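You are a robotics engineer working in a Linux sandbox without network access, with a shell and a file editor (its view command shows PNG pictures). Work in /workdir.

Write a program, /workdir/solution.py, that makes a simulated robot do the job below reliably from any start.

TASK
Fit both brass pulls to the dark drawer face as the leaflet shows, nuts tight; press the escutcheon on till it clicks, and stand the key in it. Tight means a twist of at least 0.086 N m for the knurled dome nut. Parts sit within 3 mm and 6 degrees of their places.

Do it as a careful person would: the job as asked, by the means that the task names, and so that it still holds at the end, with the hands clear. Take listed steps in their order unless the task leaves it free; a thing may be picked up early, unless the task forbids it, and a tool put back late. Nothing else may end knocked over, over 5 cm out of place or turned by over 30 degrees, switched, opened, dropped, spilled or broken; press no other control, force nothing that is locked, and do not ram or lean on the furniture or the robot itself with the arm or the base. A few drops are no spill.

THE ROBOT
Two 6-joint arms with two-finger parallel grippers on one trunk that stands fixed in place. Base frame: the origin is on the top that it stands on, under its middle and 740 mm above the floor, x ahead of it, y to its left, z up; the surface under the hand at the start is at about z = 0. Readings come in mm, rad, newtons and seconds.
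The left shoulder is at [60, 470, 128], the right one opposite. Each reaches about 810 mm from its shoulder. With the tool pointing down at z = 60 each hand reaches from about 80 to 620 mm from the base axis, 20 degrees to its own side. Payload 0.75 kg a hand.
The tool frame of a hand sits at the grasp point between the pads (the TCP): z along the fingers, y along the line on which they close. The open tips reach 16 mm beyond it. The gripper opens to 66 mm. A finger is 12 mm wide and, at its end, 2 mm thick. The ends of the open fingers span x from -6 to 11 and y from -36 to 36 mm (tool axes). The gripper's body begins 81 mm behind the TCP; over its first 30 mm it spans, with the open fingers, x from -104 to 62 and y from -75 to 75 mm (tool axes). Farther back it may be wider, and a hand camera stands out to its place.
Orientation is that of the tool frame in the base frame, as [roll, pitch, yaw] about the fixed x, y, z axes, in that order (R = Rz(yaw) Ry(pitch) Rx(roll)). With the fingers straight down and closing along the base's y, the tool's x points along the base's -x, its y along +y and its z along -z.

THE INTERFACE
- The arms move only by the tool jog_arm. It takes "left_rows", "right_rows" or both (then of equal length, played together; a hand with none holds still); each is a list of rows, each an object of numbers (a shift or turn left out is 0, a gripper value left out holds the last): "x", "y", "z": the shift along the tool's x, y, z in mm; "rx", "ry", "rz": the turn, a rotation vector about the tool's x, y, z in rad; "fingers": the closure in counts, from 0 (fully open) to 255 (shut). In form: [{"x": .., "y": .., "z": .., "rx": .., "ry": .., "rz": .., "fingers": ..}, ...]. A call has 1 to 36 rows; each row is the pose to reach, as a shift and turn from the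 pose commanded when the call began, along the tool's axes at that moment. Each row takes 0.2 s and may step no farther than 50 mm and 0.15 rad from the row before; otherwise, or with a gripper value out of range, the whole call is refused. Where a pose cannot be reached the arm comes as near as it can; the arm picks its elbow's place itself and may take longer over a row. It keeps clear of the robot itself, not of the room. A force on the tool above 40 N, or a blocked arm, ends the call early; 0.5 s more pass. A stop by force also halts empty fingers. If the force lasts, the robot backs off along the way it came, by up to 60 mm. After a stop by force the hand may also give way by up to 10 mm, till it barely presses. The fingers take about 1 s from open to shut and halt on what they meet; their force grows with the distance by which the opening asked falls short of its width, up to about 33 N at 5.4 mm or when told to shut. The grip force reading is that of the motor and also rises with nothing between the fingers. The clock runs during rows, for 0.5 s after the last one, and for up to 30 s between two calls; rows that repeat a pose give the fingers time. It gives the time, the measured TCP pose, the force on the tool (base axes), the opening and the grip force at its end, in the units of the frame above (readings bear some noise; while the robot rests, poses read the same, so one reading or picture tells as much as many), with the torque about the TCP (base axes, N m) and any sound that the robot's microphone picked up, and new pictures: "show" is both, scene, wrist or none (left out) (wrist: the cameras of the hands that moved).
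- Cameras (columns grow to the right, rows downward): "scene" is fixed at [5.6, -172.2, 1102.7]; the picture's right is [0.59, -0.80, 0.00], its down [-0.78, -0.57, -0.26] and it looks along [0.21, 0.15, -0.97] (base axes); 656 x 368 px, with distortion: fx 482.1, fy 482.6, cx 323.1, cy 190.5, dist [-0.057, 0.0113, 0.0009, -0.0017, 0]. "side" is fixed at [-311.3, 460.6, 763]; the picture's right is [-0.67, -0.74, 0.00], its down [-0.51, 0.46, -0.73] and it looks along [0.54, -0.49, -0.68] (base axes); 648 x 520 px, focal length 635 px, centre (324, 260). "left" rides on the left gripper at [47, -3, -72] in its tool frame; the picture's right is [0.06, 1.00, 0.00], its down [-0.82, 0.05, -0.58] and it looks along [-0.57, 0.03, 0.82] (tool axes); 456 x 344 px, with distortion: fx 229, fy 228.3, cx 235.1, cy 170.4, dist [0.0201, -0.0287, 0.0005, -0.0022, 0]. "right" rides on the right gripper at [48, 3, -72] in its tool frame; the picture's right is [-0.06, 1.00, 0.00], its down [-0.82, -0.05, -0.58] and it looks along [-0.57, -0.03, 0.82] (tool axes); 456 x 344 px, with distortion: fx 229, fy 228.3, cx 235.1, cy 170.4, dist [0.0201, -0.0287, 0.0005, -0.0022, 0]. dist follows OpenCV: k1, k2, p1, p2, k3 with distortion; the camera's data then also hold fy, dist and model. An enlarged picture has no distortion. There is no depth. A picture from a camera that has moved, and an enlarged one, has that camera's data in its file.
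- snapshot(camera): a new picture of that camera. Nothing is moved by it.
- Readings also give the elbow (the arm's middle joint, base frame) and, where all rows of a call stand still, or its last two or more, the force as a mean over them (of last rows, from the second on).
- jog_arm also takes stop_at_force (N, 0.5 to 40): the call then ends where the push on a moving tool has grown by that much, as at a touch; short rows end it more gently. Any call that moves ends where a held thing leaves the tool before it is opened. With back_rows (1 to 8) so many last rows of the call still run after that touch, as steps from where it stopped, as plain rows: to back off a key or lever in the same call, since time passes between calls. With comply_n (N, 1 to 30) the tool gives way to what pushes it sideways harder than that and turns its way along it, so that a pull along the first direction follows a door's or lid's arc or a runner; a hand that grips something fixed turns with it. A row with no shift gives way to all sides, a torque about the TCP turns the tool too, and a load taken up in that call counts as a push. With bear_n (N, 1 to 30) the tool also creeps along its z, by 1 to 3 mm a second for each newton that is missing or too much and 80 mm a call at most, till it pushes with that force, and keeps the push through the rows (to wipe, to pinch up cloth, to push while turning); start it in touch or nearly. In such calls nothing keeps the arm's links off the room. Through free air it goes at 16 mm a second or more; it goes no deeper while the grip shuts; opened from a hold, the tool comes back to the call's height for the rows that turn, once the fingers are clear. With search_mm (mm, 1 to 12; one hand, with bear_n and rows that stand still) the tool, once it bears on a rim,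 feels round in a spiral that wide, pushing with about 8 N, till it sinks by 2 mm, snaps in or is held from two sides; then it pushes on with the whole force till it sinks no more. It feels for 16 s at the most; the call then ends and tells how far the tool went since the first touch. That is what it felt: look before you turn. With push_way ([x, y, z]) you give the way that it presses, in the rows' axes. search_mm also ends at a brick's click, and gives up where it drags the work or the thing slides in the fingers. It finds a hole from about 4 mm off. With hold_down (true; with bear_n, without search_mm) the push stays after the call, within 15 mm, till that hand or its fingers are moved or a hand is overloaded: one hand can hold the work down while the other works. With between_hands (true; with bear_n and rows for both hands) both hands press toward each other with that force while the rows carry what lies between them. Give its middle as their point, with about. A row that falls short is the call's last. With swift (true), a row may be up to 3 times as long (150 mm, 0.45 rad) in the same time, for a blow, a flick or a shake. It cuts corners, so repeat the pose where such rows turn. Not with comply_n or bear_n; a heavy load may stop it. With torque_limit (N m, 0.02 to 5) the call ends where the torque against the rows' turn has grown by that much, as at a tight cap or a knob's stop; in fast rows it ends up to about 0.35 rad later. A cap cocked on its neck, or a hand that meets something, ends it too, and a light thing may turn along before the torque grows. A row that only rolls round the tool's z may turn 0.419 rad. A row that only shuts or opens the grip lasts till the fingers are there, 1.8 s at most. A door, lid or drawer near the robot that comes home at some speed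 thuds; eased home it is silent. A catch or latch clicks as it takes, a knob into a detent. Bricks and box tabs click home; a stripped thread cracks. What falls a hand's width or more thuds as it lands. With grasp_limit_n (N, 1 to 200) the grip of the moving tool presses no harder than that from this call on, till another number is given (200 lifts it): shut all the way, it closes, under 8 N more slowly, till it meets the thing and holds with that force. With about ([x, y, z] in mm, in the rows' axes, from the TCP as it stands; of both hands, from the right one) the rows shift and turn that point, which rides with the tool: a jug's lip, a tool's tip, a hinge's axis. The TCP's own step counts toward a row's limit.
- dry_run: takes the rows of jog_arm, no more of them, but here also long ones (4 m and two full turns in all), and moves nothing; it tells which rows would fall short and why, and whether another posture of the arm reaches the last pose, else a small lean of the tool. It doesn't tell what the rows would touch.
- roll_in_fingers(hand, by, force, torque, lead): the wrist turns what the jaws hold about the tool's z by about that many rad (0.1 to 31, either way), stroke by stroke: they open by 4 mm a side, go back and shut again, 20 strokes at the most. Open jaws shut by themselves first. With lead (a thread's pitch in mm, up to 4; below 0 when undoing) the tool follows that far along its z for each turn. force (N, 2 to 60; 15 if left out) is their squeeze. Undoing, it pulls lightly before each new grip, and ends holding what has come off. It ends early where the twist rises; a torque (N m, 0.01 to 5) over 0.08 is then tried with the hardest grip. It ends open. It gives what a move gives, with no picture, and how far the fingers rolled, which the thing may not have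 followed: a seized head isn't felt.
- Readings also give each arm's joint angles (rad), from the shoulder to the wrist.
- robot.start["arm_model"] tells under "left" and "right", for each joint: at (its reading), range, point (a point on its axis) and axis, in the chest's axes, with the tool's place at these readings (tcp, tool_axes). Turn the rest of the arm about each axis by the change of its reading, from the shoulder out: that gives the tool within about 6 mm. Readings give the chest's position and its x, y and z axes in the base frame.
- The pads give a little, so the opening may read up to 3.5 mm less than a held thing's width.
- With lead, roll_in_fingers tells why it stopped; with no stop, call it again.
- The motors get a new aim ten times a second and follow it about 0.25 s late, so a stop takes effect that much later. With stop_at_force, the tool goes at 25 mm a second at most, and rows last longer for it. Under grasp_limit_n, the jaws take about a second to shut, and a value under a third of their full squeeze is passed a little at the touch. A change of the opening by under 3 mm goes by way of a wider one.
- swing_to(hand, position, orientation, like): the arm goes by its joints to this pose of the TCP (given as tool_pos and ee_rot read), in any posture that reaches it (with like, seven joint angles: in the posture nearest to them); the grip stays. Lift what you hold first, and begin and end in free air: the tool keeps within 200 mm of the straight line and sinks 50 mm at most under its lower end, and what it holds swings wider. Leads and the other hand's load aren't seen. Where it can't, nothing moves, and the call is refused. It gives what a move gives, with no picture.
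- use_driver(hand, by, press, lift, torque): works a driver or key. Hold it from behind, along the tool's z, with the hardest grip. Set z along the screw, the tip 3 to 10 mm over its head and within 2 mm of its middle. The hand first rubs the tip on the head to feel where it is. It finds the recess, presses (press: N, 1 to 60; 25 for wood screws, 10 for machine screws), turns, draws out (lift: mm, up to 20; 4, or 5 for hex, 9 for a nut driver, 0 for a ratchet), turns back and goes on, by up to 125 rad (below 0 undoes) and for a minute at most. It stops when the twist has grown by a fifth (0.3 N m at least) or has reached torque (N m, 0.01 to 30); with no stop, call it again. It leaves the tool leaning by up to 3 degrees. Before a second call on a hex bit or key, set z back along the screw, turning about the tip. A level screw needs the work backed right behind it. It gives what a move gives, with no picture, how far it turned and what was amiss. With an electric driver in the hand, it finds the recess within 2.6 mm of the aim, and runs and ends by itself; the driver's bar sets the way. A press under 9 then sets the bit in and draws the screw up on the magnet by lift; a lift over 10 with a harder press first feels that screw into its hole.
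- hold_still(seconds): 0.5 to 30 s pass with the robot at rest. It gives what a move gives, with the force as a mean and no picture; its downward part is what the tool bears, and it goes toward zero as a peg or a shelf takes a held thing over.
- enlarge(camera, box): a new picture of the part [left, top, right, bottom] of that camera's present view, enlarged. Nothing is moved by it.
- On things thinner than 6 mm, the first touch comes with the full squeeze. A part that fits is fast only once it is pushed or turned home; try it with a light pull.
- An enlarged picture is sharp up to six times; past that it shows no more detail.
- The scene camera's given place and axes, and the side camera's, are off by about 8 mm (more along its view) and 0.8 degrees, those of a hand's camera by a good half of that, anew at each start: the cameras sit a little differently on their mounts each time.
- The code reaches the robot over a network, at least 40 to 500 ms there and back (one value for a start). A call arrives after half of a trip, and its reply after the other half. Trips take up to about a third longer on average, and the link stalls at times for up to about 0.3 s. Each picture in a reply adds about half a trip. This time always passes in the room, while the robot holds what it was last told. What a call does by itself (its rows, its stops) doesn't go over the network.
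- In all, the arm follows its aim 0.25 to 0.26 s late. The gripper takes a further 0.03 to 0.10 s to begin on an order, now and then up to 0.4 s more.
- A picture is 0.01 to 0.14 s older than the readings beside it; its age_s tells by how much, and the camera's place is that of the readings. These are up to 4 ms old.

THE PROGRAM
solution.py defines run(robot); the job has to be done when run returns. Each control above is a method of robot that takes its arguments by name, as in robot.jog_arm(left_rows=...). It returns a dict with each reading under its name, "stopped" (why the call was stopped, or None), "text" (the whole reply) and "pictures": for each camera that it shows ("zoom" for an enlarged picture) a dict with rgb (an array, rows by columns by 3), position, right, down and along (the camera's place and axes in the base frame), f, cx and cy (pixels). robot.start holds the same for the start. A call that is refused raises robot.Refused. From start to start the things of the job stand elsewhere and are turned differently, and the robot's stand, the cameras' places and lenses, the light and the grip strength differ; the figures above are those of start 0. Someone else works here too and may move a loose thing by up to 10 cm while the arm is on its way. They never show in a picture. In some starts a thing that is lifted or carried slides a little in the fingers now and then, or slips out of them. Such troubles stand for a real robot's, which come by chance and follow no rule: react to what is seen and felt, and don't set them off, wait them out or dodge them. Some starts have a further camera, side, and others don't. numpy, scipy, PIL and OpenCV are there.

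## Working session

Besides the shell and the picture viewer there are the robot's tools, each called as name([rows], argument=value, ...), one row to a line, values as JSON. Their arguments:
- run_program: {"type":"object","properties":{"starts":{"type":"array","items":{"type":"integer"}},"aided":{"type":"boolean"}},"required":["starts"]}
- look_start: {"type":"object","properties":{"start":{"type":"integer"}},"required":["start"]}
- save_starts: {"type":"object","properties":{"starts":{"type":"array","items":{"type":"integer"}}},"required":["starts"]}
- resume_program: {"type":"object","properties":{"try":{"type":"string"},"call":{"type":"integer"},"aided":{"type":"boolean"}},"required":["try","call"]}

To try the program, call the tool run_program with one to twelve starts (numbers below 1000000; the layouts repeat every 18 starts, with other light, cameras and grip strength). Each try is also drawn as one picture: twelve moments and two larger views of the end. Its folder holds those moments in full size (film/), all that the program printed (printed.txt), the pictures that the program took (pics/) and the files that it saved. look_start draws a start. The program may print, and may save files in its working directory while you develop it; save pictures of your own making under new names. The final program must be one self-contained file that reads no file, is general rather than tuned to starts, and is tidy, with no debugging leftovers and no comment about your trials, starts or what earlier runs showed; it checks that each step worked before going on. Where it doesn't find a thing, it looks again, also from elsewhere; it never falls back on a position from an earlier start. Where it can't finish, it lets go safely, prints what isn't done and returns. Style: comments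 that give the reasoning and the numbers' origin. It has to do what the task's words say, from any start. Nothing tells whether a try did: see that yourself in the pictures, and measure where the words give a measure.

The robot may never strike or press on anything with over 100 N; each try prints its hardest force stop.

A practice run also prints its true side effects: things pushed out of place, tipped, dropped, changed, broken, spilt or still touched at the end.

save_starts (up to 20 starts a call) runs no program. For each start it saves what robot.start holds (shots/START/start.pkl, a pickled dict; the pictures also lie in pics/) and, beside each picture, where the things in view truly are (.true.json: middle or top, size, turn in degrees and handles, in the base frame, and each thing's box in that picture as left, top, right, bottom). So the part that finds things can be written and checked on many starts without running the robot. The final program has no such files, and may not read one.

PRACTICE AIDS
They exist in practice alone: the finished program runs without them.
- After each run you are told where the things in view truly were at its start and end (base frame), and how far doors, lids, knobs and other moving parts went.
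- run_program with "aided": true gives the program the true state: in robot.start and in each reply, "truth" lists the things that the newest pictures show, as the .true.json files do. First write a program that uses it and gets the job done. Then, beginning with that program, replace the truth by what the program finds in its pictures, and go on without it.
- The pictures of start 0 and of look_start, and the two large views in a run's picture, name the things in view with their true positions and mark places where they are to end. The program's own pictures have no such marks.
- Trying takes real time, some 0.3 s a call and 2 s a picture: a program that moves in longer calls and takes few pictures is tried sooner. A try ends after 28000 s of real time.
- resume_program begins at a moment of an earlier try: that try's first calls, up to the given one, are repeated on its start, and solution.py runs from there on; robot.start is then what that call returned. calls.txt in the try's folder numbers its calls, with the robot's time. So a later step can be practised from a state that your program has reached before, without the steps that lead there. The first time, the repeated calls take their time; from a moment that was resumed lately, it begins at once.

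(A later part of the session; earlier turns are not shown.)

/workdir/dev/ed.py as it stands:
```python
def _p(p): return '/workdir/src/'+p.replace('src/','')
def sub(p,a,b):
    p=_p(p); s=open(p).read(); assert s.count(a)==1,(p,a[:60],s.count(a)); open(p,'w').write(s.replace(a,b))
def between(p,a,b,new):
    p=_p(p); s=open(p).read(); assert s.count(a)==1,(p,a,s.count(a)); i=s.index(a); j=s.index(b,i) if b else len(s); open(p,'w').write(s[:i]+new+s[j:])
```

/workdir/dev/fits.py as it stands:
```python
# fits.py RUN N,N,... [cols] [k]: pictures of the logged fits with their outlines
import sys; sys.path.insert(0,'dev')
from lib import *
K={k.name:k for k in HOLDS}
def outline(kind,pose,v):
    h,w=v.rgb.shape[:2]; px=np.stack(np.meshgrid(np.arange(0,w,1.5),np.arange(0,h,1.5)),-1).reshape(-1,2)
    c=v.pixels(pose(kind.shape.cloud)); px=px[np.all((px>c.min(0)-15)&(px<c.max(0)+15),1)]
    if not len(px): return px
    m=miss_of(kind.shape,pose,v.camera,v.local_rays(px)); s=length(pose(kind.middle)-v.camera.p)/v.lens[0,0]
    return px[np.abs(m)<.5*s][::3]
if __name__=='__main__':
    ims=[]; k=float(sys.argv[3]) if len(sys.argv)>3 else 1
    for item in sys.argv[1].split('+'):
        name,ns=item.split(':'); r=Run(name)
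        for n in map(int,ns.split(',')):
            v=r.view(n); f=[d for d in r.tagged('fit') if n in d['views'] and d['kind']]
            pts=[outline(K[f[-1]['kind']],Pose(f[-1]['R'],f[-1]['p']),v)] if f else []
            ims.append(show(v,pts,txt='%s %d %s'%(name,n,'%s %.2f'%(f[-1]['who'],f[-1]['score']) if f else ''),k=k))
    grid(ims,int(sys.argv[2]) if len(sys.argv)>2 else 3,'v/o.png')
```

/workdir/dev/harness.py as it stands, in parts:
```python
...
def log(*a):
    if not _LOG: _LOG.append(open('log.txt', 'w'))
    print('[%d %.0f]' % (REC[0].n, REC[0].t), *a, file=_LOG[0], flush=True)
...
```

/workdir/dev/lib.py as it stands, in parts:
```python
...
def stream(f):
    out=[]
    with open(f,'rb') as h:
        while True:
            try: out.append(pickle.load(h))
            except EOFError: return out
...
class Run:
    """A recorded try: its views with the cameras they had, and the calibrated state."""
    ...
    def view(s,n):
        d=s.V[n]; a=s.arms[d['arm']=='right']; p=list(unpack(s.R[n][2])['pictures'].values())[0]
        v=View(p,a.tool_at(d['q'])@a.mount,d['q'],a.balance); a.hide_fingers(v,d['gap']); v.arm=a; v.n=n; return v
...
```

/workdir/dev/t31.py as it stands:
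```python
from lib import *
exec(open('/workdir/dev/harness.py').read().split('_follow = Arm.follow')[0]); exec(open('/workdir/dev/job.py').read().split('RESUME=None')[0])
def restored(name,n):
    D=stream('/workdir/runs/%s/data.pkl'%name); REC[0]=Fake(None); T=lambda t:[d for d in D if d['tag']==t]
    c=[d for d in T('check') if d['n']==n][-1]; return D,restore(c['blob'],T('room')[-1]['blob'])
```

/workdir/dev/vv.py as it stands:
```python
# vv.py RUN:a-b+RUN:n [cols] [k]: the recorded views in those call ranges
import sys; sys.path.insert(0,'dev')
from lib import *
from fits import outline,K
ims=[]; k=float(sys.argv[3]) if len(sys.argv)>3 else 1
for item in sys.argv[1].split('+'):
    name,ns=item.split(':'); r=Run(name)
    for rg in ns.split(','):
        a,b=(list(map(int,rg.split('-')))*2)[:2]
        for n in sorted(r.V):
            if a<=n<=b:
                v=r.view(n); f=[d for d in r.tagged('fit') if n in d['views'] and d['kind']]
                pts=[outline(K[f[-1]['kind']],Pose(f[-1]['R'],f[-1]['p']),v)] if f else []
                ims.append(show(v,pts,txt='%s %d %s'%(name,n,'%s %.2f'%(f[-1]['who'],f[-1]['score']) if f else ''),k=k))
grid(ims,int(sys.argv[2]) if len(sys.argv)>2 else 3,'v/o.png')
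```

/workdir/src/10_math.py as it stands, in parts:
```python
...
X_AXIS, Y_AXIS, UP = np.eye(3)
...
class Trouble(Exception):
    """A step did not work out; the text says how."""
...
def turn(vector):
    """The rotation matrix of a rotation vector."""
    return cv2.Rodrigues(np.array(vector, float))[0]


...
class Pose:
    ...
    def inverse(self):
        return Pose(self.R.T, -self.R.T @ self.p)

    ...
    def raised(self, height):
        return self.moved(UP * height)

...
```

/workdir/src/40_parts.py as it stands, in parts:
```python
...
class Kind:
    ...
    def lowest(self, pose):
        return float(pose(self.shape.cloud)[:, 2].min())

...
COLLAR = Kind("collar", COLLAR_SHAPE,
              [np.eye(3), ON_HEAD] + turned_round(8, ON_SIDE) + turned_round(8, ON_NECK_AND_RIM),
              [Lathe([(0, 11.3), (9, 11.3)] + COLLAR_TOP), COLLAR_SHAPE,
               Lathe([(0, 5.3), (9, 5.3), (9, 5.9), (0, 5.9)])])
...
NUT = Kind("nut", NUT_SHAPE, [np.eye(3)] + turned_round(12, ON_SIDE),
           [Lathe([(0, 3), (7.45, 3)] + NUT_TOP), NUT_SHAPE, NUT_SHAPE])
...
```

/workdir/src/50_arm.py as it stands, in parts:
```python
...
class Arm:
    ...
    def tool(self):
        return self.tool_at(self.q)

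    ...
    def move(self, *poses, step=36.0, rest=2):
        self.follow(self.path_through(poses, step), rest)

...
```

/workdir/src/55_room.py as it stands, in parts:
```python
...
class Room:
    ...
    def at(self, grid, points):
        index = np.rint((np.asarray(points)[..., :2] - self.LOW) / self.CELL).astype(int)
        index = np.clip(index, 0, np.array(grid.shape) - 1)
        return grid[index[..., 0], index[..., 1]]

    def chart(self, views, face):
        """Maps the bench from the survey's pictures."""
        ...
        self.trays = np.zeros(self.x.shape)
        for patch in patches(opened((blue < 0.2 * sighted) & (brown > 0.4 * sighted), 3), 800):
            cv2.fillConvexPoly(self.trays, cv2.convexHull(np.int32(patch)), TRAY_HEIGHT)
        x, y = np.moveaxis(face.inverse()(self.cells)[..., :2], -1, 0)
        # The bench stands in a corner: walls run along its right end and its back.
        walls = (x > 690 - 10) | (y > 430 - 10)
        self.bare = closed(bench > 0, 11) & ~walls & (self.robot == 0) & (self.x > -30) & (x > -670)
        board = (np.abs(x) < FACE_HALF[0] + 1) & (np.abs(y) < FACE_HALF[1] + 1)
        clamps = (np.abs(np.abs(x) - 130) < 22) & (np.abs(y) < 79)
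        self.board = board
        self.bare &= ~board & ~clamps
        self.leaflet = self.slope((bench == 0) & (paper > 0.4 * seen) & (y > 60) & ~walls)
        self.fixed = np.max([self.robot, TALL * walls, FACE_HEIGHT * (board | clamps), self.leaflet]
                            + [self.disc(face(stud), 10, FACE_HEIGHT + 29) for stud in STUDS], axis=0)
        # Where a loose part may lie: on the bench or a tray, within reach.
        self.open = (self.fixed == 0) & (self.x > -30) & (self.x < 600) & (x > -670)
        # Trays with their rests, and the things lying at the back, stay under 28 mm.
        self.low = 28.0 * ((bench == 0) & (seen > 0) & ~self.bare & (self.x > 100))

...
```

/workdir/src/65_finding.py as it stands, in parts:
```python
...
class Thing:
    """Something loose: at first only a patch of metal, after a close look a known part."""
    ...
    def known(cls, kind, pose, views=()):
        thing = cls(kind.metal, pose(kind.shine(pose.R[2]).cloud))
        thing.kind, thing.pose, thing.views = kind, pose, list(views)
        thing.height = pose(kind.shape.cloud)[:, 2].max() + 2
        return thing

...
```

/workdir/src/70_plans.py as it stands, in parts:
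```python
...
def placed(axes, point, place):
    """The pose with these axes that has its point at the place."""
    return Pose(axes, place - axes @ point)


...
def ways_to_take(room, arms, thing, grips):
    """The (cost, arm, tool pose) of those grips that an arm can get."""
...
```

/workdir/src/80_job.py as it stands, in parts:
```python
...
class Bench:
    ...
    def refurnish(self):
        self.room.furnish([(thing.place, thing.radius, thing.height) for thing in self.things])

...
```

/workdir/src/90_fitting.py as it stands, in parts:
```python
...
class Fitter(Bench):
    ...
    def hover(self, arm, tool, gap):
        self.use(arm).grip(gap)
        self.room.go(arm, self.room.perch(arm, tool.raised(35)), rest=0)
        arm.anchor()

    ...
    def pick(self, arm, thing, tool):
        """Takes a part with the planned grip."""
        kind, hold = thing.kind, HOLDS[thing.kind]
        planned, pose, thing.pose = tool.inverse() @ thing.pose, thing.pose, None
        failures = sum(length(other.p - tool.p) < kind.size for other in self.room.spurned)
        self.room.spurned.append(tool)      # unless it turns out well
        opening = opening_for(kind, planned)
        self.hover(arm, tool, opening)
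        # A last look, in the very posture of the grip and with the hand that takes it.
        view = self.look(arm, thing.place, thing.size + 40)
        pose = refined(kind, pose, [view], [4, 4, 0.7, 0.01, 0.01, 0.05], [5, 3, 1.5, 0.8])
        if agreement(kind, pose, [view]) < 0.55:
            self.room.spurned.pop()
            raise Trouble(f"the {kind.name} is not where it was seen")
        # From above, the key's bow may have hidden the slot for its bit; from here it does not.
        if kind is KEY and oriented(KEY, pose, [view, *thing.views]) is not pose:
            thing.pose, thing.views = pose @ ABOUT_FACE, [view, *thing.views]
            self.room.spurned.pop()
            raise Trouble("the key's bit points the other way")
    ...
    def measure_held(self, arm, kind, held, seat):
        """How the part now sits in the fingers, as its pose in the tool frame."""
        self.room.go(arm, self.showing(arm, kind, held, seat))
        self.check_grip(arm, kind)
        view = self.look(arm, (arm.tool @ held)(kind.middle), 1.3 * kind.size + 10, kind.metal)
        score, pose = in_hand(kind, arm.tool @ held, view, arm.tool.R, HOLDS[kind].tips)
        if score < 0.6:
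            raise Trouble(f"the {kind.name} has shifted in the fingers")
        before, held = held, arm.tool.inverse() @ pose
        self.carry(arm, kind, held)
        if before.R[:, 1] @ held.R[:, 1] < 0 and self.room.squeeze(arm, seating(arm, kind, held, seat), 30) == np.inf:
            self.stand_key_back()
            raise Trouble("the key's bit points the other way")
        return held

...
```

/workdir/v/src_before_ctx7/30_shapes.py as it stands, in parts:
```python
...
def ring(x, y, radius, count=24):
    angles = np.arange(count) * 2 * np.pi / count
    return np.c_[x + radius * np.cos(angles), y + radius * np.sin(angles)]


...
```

View /workdir/v/o.png

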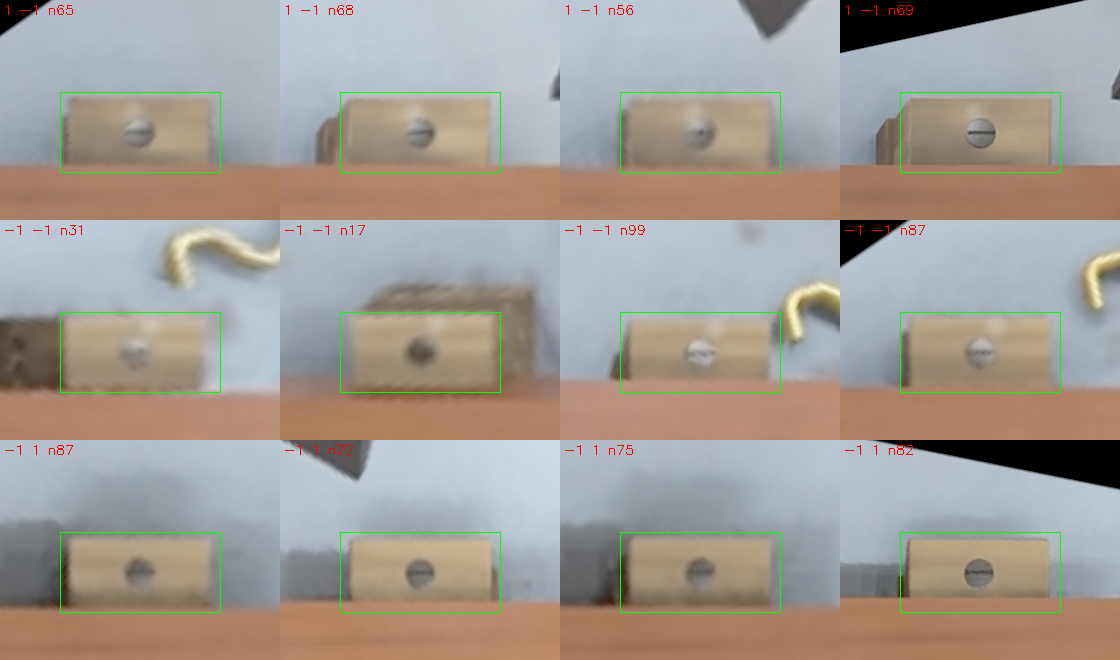

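```bash
cd /workdir; python dev/vv.py 025_start40:654-658,700-712+025_start49:186-192+025_start38:190-200 4 0.75; sed -n '/^\[694/,/^\[730/p' runs/025_start40/log.txt | cut -c1-140 | head -24; sed -n '/^\[48[0-9] /,/^\[600/p' runs/025_start38/log.txt | cut -c1-140 | head -120
```

```text
[694 1065]    fit pick nut [ 483.9 -199.7   -1.1] y-0 t0 0.00
[694 1065] TROUBLE the nut is not where it was seen
[694 1065] CHECK free_hands
[696 1066] CHECK nut
[699 1075]  sighted [ 484. -200.    8.] 15 -> 483,-199/14
[702 1076]  identify ['col', 'nut'] [ 483. -199.   10.] -> 0.86 nut [ 484.1 -199.5   -0.5] y0 t0
[702 1076]   ways square_grips 0 best 99.0
[702 1076]   ways tipped_grips 7 best 4.7
[702 1076]  PICK nut right [ 484.1 -199.5   -0.5] y0 t0 tool t29 q5 1.6
[706 1084]    fit pick nut [ 483.9 -199.8   -1.1] y0 t0 0.82
[709 1089]    settle in 2 [ 3.7  2.  15.6]
[710 1091]    sink 17.6 [0.2 0.1 0.7] [-3 -2  5]
[710 1091]    lower left 0.7
[711 1092]    shut 12.9
[712 1094]   held [-0.6  0.  18.6] y90 t152 gap 12.9 24.0
[712 1094]  PUT nut right [207.4  24.9  -0.7] y-39 t1 tool t29
[717 1116]    sink 13.0 [-277.9  223.5    1.1] [-2 -2  6]
[717 1116]    lower left 0.0
[720 1119] CHECK nut
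[725 1136]  sighted [206.  23.   9.] 15 -> 206,23/15
[728 1138]  identify ['col', 'nut'] [206.  24.  10.] -> 0.95 nut [206.4  22.2  -1.1] y0 t0
[728 1138]  PICK nut left [206.4  22.2  -1.1] y0 t0 tool t-0 q5 -0.2
[732 1143]    fit pick nut [206.8  22.1  -1.3] y0 t0 0.96
[733 1145]    settle in 0 [ 0.5 -3.1 12.9]
[480 749]    settle in 1 [ 0.8 -3.6 13.5]
[481 751]    sink 13.5 [-0.2 -0.7 -0.3] [0 4 2]
[481 751]    lower left -0.3
[482 752]    shut 15.6
[483 754]   held [ 2.9  0.  20.7] y165 t180 gap 15.6 32.4
[483 754] CHECK mount
[483 754]  MOUNT collar left [267.9 120.1  38. ]
[485 757]    fit in_hand collar [308.  120.9  88.4] y-44 t4 0.96
[485 757]   in hand moved [ 0.9 -0.2 -5.2] [-0.  -3.8 -0. ] gap 15.6
[489 764]    settle in 3 [ 0.8 -1.   3.5]
[490 766]    sink 10.5 [ 1.2 -1.8  1.7] [-2  6 14]
[491 767]    sink -3.8 [ 2.  -3.2  7.6] [ 3 -7  0]
[493 769]    fit in_hand collar [308.2 120.2  86.9] y-44 t5 1.00
[493 769]   in hand moved [ 0.7  0.2 -1.6] [ 0.  -1.2  0. ] gap 15.6
[497 775]    settle in 3 [-0.2 -0.2  4.3]
[498 777]    sink 11.3 [ 0.6 -1.9  1.3] [-3  5 13]
[499 779]    sink -4.2 [ 1.6 -3.1  4.4] [ 1 -2 -4]
[501 782]    settle in 2 [ 0.2 -1.   3.3]
[502 784]    sink 10.3 [ 0.5 -0.4 -4.1] [-3  7  6]
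[503 785]    sink 5.0 [ 0.3 -0.4 -4.5] [-4  8 11]
[504 787]    sink -10.0 [ 0.7 -1.8  4.8] [ 2 -3 -3]
[506 790]    settle in 2 [ 0.2 -0.7  3.1]
[507 792]    sink 10.1 [ 0.8 -1.5  0.8] [-3  6 11]
[508 793]    sink -4.7 [ 1.8 -3.1  6.9] [ 3 -5 -2]
[510 796]    settle in 2 [ 1.1 -0.9  5.4]
[511 798]    sink 12.4 [ 1.2 -1.9  1. ] [-3  1 11]
[512 800]    sink -4.5 [ 1.9 -3.4  4.5] [ 1 -3 -4]
[514 803]    settle in 2 [ 0.1 -0.5  3.5]
[515 804]    sink 10.5 [ 0.7  0.3 -3.1] [-1  4  6]
[516 806]    sink -8.6 [ 1.4 -0.4  4.7] [ 1 -3 -3]
[518 808]    fit in_hand collar [309.7 120.1  94.8] y-44 t3 1.00
[518 808]   in hand moved [-0.9  0.   1.6] [-0.   2.2 -0. ] gap 15.6
[521 813]    settle in 2 [ 0.2 -1.2  4.7]
[522 815]    sink 11.7 [ 0.3 -1.1 -4.3] [0 1 3]
[523 816]    sink 5.0 [ 0.4 -1.  -5.3] [-4  7  7]
[524 818]    sink -10.8 [ 1.  -2.2  4.3] [ 0  0 -3]
[526 821]    settle in 2 [ 1.  -0.9  4.9]
[527 823]    sink 11.9 [ 1.1 -1.4  0.7] [-2  5 10]
[528 824]    sink -4.8 [ 0.1 -1.9  4.1] [ 1 -1 -4]
[531 829]    settle in 3 [ 0.5 -1.3  5. ]
[532 831]    sink 12.0 [ 0.7  0.4 -4.9] [-3  6  5]
[533 832]    sink 5.0 [ 0.8  0.5 -5.2] [-2  7  8]
[534 834]    sink -10.7 [ 1.7 -0.1  4.1] [ 1 -3 -3]
[539 842]    settle in 5 [-0.3 -0.   3.4]
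[540 844]    sink 10.4 [-0.2  0.1  1.2] [-3  6 14]
[541 845]    sink -4.3 [ 0.4 -0.3  6. ] [ 4 -5 -1]
[544 850]    settle in 3 [ 1.  -0.5  4.7]
[545 851]    sink 11.7 [-0.8 -0.5 -4.5] [-3  2  5]
[546 853]    sink 5.0 [-1.  -0.5 -5.2] [-5  7 10]
[547 855]    sink -10.7 [ 0.3 -1.5  4.6] [ 2 -4 -2]
[551 861]    settle in 4 [ 0.5 -0.5  3.9]
[552 863]    sink 10.9 [ 1.2 -1.1  1.2] [-2  5 10]
[553 864]    sink -4.3 [ 1.9 -2.9  6.9] [ 4 -6 -1]
[557 870]    settle in 4 [-0.3  0.3  2. ]
[558 872]    sink 9.0 [-0.5  0.8 -4.5] [-3  5  3]
[559 873]    sink 5.0 [-0.6  0.8 -5. ] [-4  6  8]
[560 875]    sink -10.5 [ 0.4 -0.2  5.5] [ 1 -1 -4]
[560 875] TROUBLE the collar does not go on
[560 875] CHECK free_hands
[563 878]  PUT collar left [152.4   2.2   0.5] y-98 t3 tool t-0
[566 887]    sink 11.2 [152.2  -1.6   1.1] [0 6 6]
[566 887]    lower left 1.1
[569 891] CHECK collar
[572 895]  sighted [193.  48.  10.] 15 -> 193,46/16
[575 897]  identify ['col', 'nut'] [194.  47.  10.] -> 0.91 nut [192.4  47.   -0.6] y-0 t0
[579 912]  sighted [131. -44.  10.] 20 -> 130,-44/19
[582 915]  identify ['col', 'nut'] [130. -45.  10.] -> 0.99 collar [130.1 -44.3   0.5] y-0 t0
[582 915]  PICK collar left [130.1 -44.3   0.5] y-0 t0 tool t-0 q5 0.1
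[587 930]    fit pick collar [130.3 -44.6  -0.3] y0 t0 1.00
[591 937]    settle in 3 [ 0.3 -3.2 13.5]
[592 939]    sink 13.5 [-0.1 -1.5  0.1] [0 6 1]
[592 939]    lower left 0.1
[593 941]    shut 16.1
[594 942]   held [ 3.8  0.  21.1] y90 t179 gap 16.1 32.3
[594 942] CHECK mount
[594 942]  MOUNT collar left [267.9 120.1  38. ]
[596 946]    fit in_hand collar [308.9 118.3  85. ] y31 t1 1.00
[596 946]   in hand moved [0.  0.  0.9] [-0.1  0.7  0. ] gap 16.0
[599 951]    settle in 2 [ 0.5 -0.7  2.3]
[600 953]    sink 9.3 [-0.1  0.3 -6.8] [-2  4  0]
```

View /workdir/v/o.png

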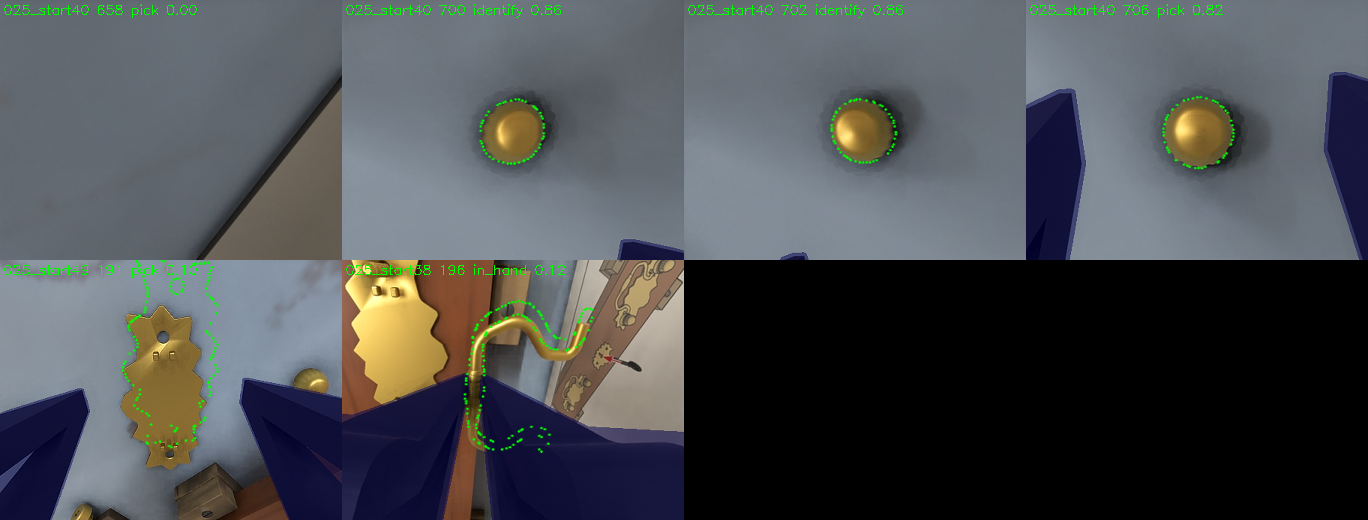

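```bash
cd /workdir; python dev/vv.py 025_start38:440-520 4 0.75; sed -n '/^\[44[0-9] /,/^\[480/p' runs/025_start38/log.txt | cut -c1-140 | head -40; sed -n '/^\[60[0-9] /,/^\[700/p' runs/025_start38/log.txt | grep "identify\|PICK\|PUT\|moved\|DONE" | cut -c1-140 | head -20
```

```text
[440 674]    shut 16.3
[443 678] DONE collar t=678
[443 678] CHECK collar
[446 682]  sighted [ 250. -193.   10.] 15 -> 251,-193/16
[449 684]  identify ['col', 'nut'] [ 252. -193.   10.] -> 0.96 nut [ 250.3 -193.2    7.8] y-0 t0
[451 689]  sighted [ 128. -174.   10.] 15 -> 128,-174/16
[454 692]  identify ['col', 'nut'] [ 129. -174.   10.] -> 0.97 nut [ 127.7 -172.9   -0.7] y-0 t0
[456 697]  sighted [ 337. -125.   10.] 21 -> 336,-125/20
[459 700]  identify ['col', 'nut'] [ 336. -125.   10.] -> 0.99 collar [ 336.5 -125.4   -0.6] y0 t0
[459 700]   ways square_grips 1 best 5.4
[459 700]  PICK collar right [ 336.5 -125.4   -0.6] y0 t0 tool t-0 q5 -1.2
[463 711]    fit pick collar [ 336.1 -125.3   -0.8] y0 t0 0.99
[464 713]    settle in 0 [ 1.2  2.9 13. ]
[465 715]    sink 13.0 [-1.3 -0.5 -0.2] [-2 -2  1]
[465 715]    lower left -0.2
[466 717]    shut 15.6
[467 718]   held [ 2.4  0.  20.8] y-60 t179 gap 15.6 33.1
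[467 718]  PUT collar right [152.4  12.4   0.2] y-75 t1 tool t-0
[470 729]    sink 9.2 [-184.2  135.9    0.2] [-1 -3  6]
[470 729]    lower left -0.6
[473 733] CHECK collar
[473 733]  PICK collar left [151.8  10.3   0. ] y-75 t0 tool t-0 q5 0.2
[478 745]    fit pick collar [152.6  10.6  -0.4] y-75 t0 0.93
[480 749]    settle in 1 [ 0.8 -3.6 13.5]
[609 965] DONE collar t=965
[615 975]  identify ['col', 'nut'] [153.   3.  10.] -> 0.94 collar [153.7   3.6  -0.3] y-0 t0
[615 975]  PICK collar left [153.7   3.6  -0.3] y-0 t0 tool t-0 q5 0.2
[628 1003]   in hand moved [-0.9  0.  -0.1] [-0.1  0.4  0. ] gap 16.7
[642 1023] DONE collar t=1023
[642 1023]  PICK nut right [ 337.6 -392.6    5.5] y159 t89 tool t-0 q5 -0.9
[653 1043]  PUT nut right [108.9 -78.1   8.2] y148 t89 tool t-0
[665 1065]  identify ['col', 'nut'] [110. -80.  10.] -> 0.90 nut [107.6 -84.5   7.6] y148 t89
[665 1065]  PICK nut left [107.6 -84.5   7.6] y148 t89 tool t32 q5 1.2
[674 1088]  PUT nut left [154.9  93.7   2.7] y65 t18 tool t40
[687 1118]  identify ['col', 'nut'] [152.  97.  10.] -> 0.94 nut [154.1  96.3  -0.7] y-0 t0
[687 1118]  PICK nut left [154.1  96.3  -0.7] y-0 t0 tool t-0 q5 -0.3
[698 1140]   in hand moved [-1.3  0.1  0.4] [ 0.   0.2 -0. ] gap 13.0
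```

View /workdir/v/o.png

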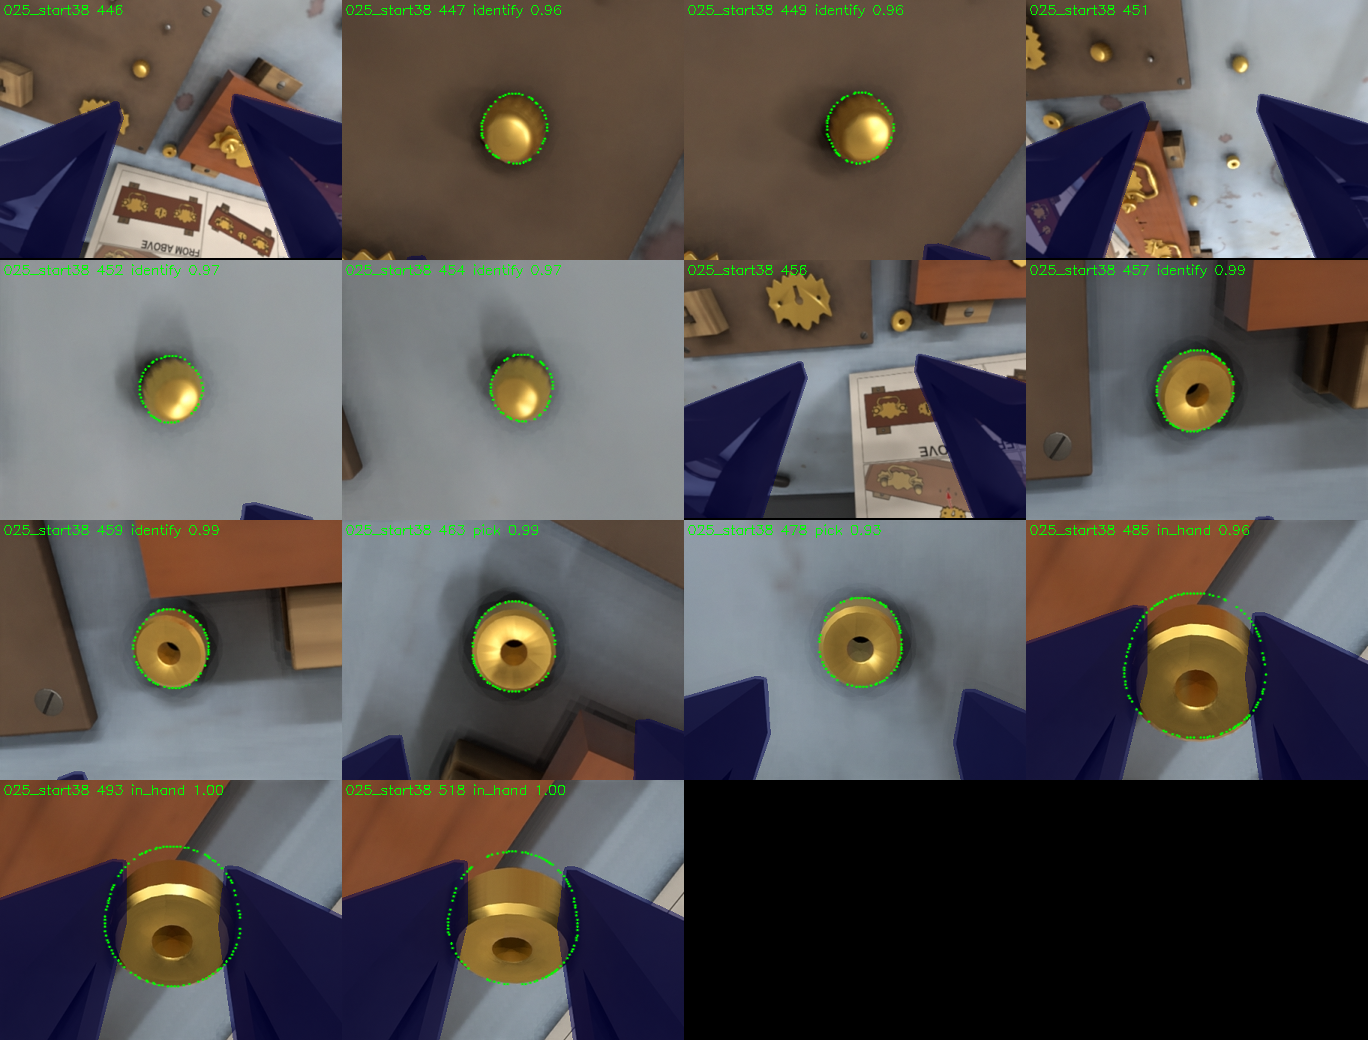

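```bash
cd /workdir; cat > dev/u9.py <<'E'
import re,glob,sys,collections
rows=[]
for f in sorted(sum((glob.glob('runs/%s_*/log.txt'%p) for p in sys.argv[1:]),[])):
    cur=None
    for l in open(f):
        m=re.search(r'MOUNT (\w+) (\w+)',l)
        if m: cur=dict(run=f.split('/')[1],kind=m[1],arm=m[2],moved=[],tries=0,end=None,n=l.split()[0]); rows.append(cur)
        if not cur or cur['end']: continue
        m=re.search(r'in hand moved \[(.*?)\] \[(.*?)\] gap (\S+)',l)
        if m: cur['moved'].append(([float(x) for x in m[1].split()],[float(x) for x in m[2].split()],float(m[3])))
        if 'settle' in l and not cur.get('shut'): cur['tries']+=1
        if 'shut' in l or 'is_seen' in l or 'roll' in l: cur['shut']=1
        if 'DONE' in l: cur['end']='ok'
        if 'TROUBLE' in l: cur['end']=l.split('TROUBLE')[1].strip()[:50]
for k in ('backplate','bail','collar','nut','escutcheon','key'):
    R=[r for r in rows if r['kind']==k]; print(k,len(R),sorted(collections.Counter(r['tries'] for r in R).items()),[r['end'] for r in R if r['end']!='ok'])
    for r in R:
        if r['moved'] and (r['tries']>3 or k in('collar','nut') and abs(r['moved'][0][0][2])>2.5): print('   ',r['run'],r['n'],r['arm'],r['tries'],r['moved'][0],r['end'])
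E
python dev/u9.py 024 025
```

```text
backplate 36 [(1, 36)] []
bail 39 [(0, 2), (1, 37)] ['the bail is not on its seat', 'the left arm stopped: stopped in row 7 (left hand)', 'the bail has shifted in the fingers']
collar 73 [(1, 69), (2, 2), (13, 2)] ['the collar does not go on', 'the collar does not go on']
    024_start34 [569 left 13 ([1.4, -0.2, -4.9], [-0.1, -3.6, -0.0], 15.8) the collar does not go on
    025_start38 [483 left 13 ([0.9, -0.2, -5.2], [-0.0, -3.8, -0.0], 15.6) the collar does not go on
nut 68 [(1, 68)] ['the left arm stopped: stopped in row 10 (left hand', 'the right arm stopped: stopped in row 13 (right ha', 'the right arm stopped: stopped in row 10 (right ha', 'the left arm stopped: stopped in row 1 (left hand)', 'the left arm stopped: stopped in row 3 (left hand)', 'the right arm stopped: stopped in row 13 (right ha', 'the left arm stopped: stopped in row 8 (left hand)', 'the right arm stopped: stopped in row 9 (right han', 'the right arm stopped: stopped in row 4 (right han', 'the right arm stopped: stopped in row 7 (right han', 'the left arm stopped: stopped in row 4 (left hand)']
    024_start25 [427 right 1 ([1.4, -0.3, -2.9], [-0.0, 0.2, -0.0], 12.8) the right arm stopped: stopped in row 13 (right ha
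    025_start42 [453 right 1 ([2.0, -0.0, -3.7], [0.0, 0.4, 0.0], 12.7) ok
    025_start42 [785 left 1 ([1.7, -0.0, -2.7], [-0.1, 0.4, 0.0], 12.5) ok
escutcheon 17 [(1, 16), (2, 1)] []
key 26 [(0, 2), (1, 13), (2, 2), (5, 1), (13, 8)] ['the key does not go on', 'the key does not go on', 'the key sticks above its seat', 'the key does not go on', 'the key does not go on', 'the key does not go on', 'the key does not go on', 'the key does not go on', 'the key does not go on', 'the key has shifted in the fingers', 'the key has shifted in the fingers', 'the key has shifted in the fingers']
    024_start20 [1071 right 13 ([0.2, 1.9, -0.8], [-2.0, -0.7, -0.1], 25.3) the key does not go on
    024_start20 [1187 right 13 ([0.2, -0.0, 0.6], [-0.1, 0.7, -0.1], 24.8) the key does not go on
    024_start22 [944 right 13 ([7.6, -0.7, -3.3], [1.2, 9.1, 1.6], 24.9) the key does not go on
    024_start22 [1047 right 13 ([0.4, -0.0, -0.3], [0.0, 0.5, 0.1], 24.9) the key does not go on
    024_start22 [1178 right 13 ([0.4, 0.0, -0.1], [-0.0, 0.5, -0.0], 24.9) the key does not go on
    024_start22 [1290 right 13 ([0.3, -0.1, -0.5], [0.0, 0.1, -0.2], 24.9) the key does not go on
    024_start22 [1411 right 13 ([0.1, -0.0, 0.4], [0.0, 0.5, -0.0], 24.9) the key does not go on
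    024_start22 [1527 right 13 ([0.2, 0.1, -0.2], [-0.1, 0.1, -0.0], 24.9) the key does not go on
    025_start51 [960 right 5 ([-1.9, -1.6, 0.2], [2.0, -3.1, 0.2], 25.0) ok
```

```bash
cd /workdir; cp -r src v/src_025; python - <<'E'
import sys; sys.path.insert(0,'dev')
from ed import *
sub('55_room.py','''        clamps = (np.abs(np.abs(x) - 130) < 22) & (np.abs(y) < 79)
        self.board = board
        self.bare &= ~board & ~clamps
''','''        cleats = (np.abs(np.abs(x) - 130) < 20) & (np.abs(y) < 72)      # four blocks, 30 mm high, hold it
        self.board = board
        self.bare &= ~board & ~cleats
''')
sub('55_room.py','FACE_HEIGHT * (board | clamps), self.leaflet]','FACE_HEIGHT * board, 30.0 * cleats, self.leaflet]')
sub('90_fitting.py','''        self.hover(arm, tool, opening)
        # A last look''','''        self.hover(arm, tool, opening)
        if arm.tool.inverse()(thing.place)[0] > 30:     # from so high, a tipped hand's camera looks past it
            arm.move(tool.raised(35))
        # A last look''')
sub('90_fitting.py','''        if score < 0.6:
            raise Trouble(f"the {kind.name} has shifted in the fingers")
        before, held = held, arm.tool.inverse() @ pose
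''','''        before, held = held, arm.tool.inverse() @ pose
        # A collar that has rolled between the pads has the outline of one 5 mm nearer the palm.
        if score < 0.6 or (kind is COLLAR and before.p[2] - held.p[2] > 4):
            raise Trouble(f"the {kind.name} has shifted in the fingers")
''')
E
cat > dev/t47.py <<'E'
# feasibility of grips round the board
from t31 import *
import time
name=sys.argv[1]; D=stream('/workdir/runs/%s/data.pkl'%name); n=[d['n'] for d in D if d['tag']=='check'][0]
D,b=restored(name,n); r=Run(name); V=[r.view(k) for k in r.V if k<=r.learned_at][:16]; b.room.chart(V,b.face); b.things=[]; b.refurnish(); room=b.room
def feasible(kind,pose):
    th=Thing.known(kind,pose); b.things=[]
    if ways_to_take(room,b.arms,th,square_grips): return 's'
    if ways_to_take(room,b.arms,th,tipped_grips): return 't'
    if 'tight_grips' in globals() and ways_to_take(room,b.arms,th,tight_grips): return '+'
    return '#'
rng=np.random.default_rng(0); t0=time.time()
for kind,lying in [(dict(c=COLLAR,n=NUT)[a[0]],len(a)>1) for a in sys.argv[2].split(',')]:
    print(name,kind.name,'lying'*lying)
    for y in [110,95,85,78,72,66,61,-61,-66,-72,-80,-90]:
        row=''
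        for x in np.arange(-200,201,8):
            p=b.face((x,y,-36)); rad=8.5 if kind is COLLAR else 7
            if room.at(room.fixed,p+np.c_[ring(0,0,rad-1.2,12),np.zeros(12)]).max()>0: row+=' '; continue
            R=turn(UP*rng.uniform(0,6.3))@turn(X_AXIS*np.pi/2*lying); pose=placed(R,kind.middle,p); pose=pose.raised(room.at(room.trays,p)-kind.lowest(pose))
            row+=feasible(kind,pose)
        print('%4d'%y,row,flush=True)
print('%.0fs'%(time.time()-t0))
E
(timeout 560 python dev/t47.py 025_start41 c,n,cl > v/a.txt 2>&1 & timeout 560 python dev/t47.py 025_start44 c,n,cl > v/b.txt 2>&1; wait); paste <(cut -c1-58 v/a.txt | awk '{printf "%-58s\n",$0}') v/b.txt
```

```text
025_start41 collar                                        	025_start44 collar 
 110 sssssssssssssssssssssssssssssttttttttttt             	 110 ssssssssssssttt      tttttttttttttttttsssssssssssss
  95 sssssssssssssssssssssssssssssssssssssssssssssssssss  	  95 sssssssssssssssssssssssstttttssssssssssssssssssssss
  85 sssssssssssssssssssssssssssssssssssssssssssssssssss  	  85 ssssssssssssssssssssssssstttsssssssssssssssssssssss
  78 sssssss     ssssssssssssssssssssssss###      ssssss  	  78 ssssss      ###ssssssssssttsssssssss###      ssssss
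  72 ssssss       ttsssssssssssssssssssss##       #sssss  	  72 ssssss       ##ssssssssssstsssssssss##       tsssss
  66 sssss#       ##sssssssssssssssssssss##       ##ssss  	  66 sssss#       ##sssssssssssssssssssss##       #tssss
  61 ssss#        ##ttttsttttt    ttttttt##          sss  	  61 ssss##       ##    ttttttttt###t    ##       ##ssss
 -61 ssstt#       ##ttstttttttttt    tttt##       ##tsss  	 -61 sss t#       ##ttt    ttttttttttttt          ##ssss
 -66 ssssst       ttssssssssssssssssssssst#       #sssss  	 -66 ssssst       #tssssssssssssssssssssstt       #sssss
 -72 ssssss       ttssssssssssssssssssssstt       ssssss  	 -72 ssssss       ttsssssssssssssssssssssttt      ssssss
 -80 ssssssssssssssssssssssssssssssssssssssss    sssssss  	 -80 sssssssssss sssssssssssssssssssssssssssssssssssssss
 -90 sssssssssssssssssssssssssssssssssssssssssssssssssss  	 -90 sssssssssssssssssssssssssssssssssssssssssssssssssss
025_start41 nut                                           	025_start44 nut 
 110 sssssssssssssssssssssttttttttttttttttttttt           	 110 ssssssssstttttttttttttttttttttttttttttttttttttttsss
  95 ssssssssssssssssssssssssssssssssssssssstttttttttttt  	  95 sssssssssssssssssssssssstttttssssssssssssssssssssss
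  85 sssssssssssssssssssssssssssssssssssssssssssssssssss  	  85 ssssssssssssssssssssssssstttsssssssssssssssssssssss
  78 sssssssssssssssssssssssssssssssssssssss  #sssssssss  	  78 ssssss      sssssssssssssttssssssssssss     sssssss
  72 ssssss      ###sssssssssssssssssssss###      #sssss  	  72 ssssss       ##ssssssssssstsssssssss###      ssssss
  66 sssss#      ###sssssssssssssssssssss##       #sssss  	  66 sssss#       ##sssssssssssssssssssss###      #sssss
  61 ssss##      ###ttttttttttttttttttttt##       ##tsss  	  61 ssss##       ##ttttttttttttt###ttttt###      ##ssss
 -61 ssstt#       ##ttttttttttttttttttttt###      #tssss  	 -61 sssst#       ##ttttttttttttttttttttt###      #ttsss
 -66 ssssst      ##tssssssssssssssssssssst##      #sssss  	 -66 sssss#       #tssssssssssssssssssssstt#      #sssss
 -72 ssssss      tttsssssssssssssssssssssttt      ssssss  	 -72 ssssst       ttsssssssssssssssssssssttt      ssssss
 -80 sssssssssssssssssssssssssssssssssssssssssssssssssss  	 -80 sssssssssssssssssssssssssssssssssssssssssssssssssss
 -90 sssssssssssssssssssssssssssssssssssssssssssssssssss  	 -90 sssssssssssssssssssssssssssssssssssssssssssssssssss
025_start41 collar lying                                  	025_start44 collar lying
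 110 tttttttttttttttttttttttttttttttttt##tt#t             	 110 tttttttttttttt#      t##tt#t##t#ttttttttttttttttttt
  95 ttttttttttttttttttttttttttttttttttttttttttttttttttt  	  95 ttttttttttttttttttttttttttttttttttttttttttttttttttt
  85 tttttttttttttttttttttttttttttttttttttttttt#tttttttt  	  85 ttttttttttttt#ttttttttttt##tttttttttttttt#ttttttttt
  78 ttttttt     ttttttttttttttttttttttttttt      tttttt  	  78 tttttt      ###ttttttttttt#ttttttttt#t#      tttttt
  72 tttttt       ##tt#t#ttttt#tttt##ttt###       ##tttt  	  72 tttttt       ##t#ttt#t#tt##t#####t####       ##tttt
  66 tttt##       ####t#t#ttt#t#t####ttt###       ###ttt  	  66 tttttt       ####tt###t#####tt#####t##       #ttttt
  61 tttt#        #####t######    ###t#####          ttt  	  61 ttt###       ##    #############    ##       ##tttt
 -61 tttt##       ####t######t###    ######       ###ttt  	 -61 ttt t#       #####    ##t#######t##          ##tttt
 -66 tttt##       ##ttttt#####t#tt#tttttt##       #ttttt  	 -66 ttttt#       ##tttt####tt#tt#ttttttt##       t#tttt
 -72 tttttt       ##ttttttt#ttttttttt#ttt##       ##tttt  	 -72 ttttt#       ##tttttt#tttttttttttttt###      t#tttt
 -80 ttttttttt#tttttttttttttttttttttttttttttt    ttttttt  	 -80 ttttttttt## tttttttttttttttttttttttttttttt#tttttttt
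 -90 ttttttttttttttttttttttttttttttttttttttttttttttttttt  	 -90 ttttttttttttttttttttttttttttttttttttttttttttttttttt
36s                                                       	38s
```

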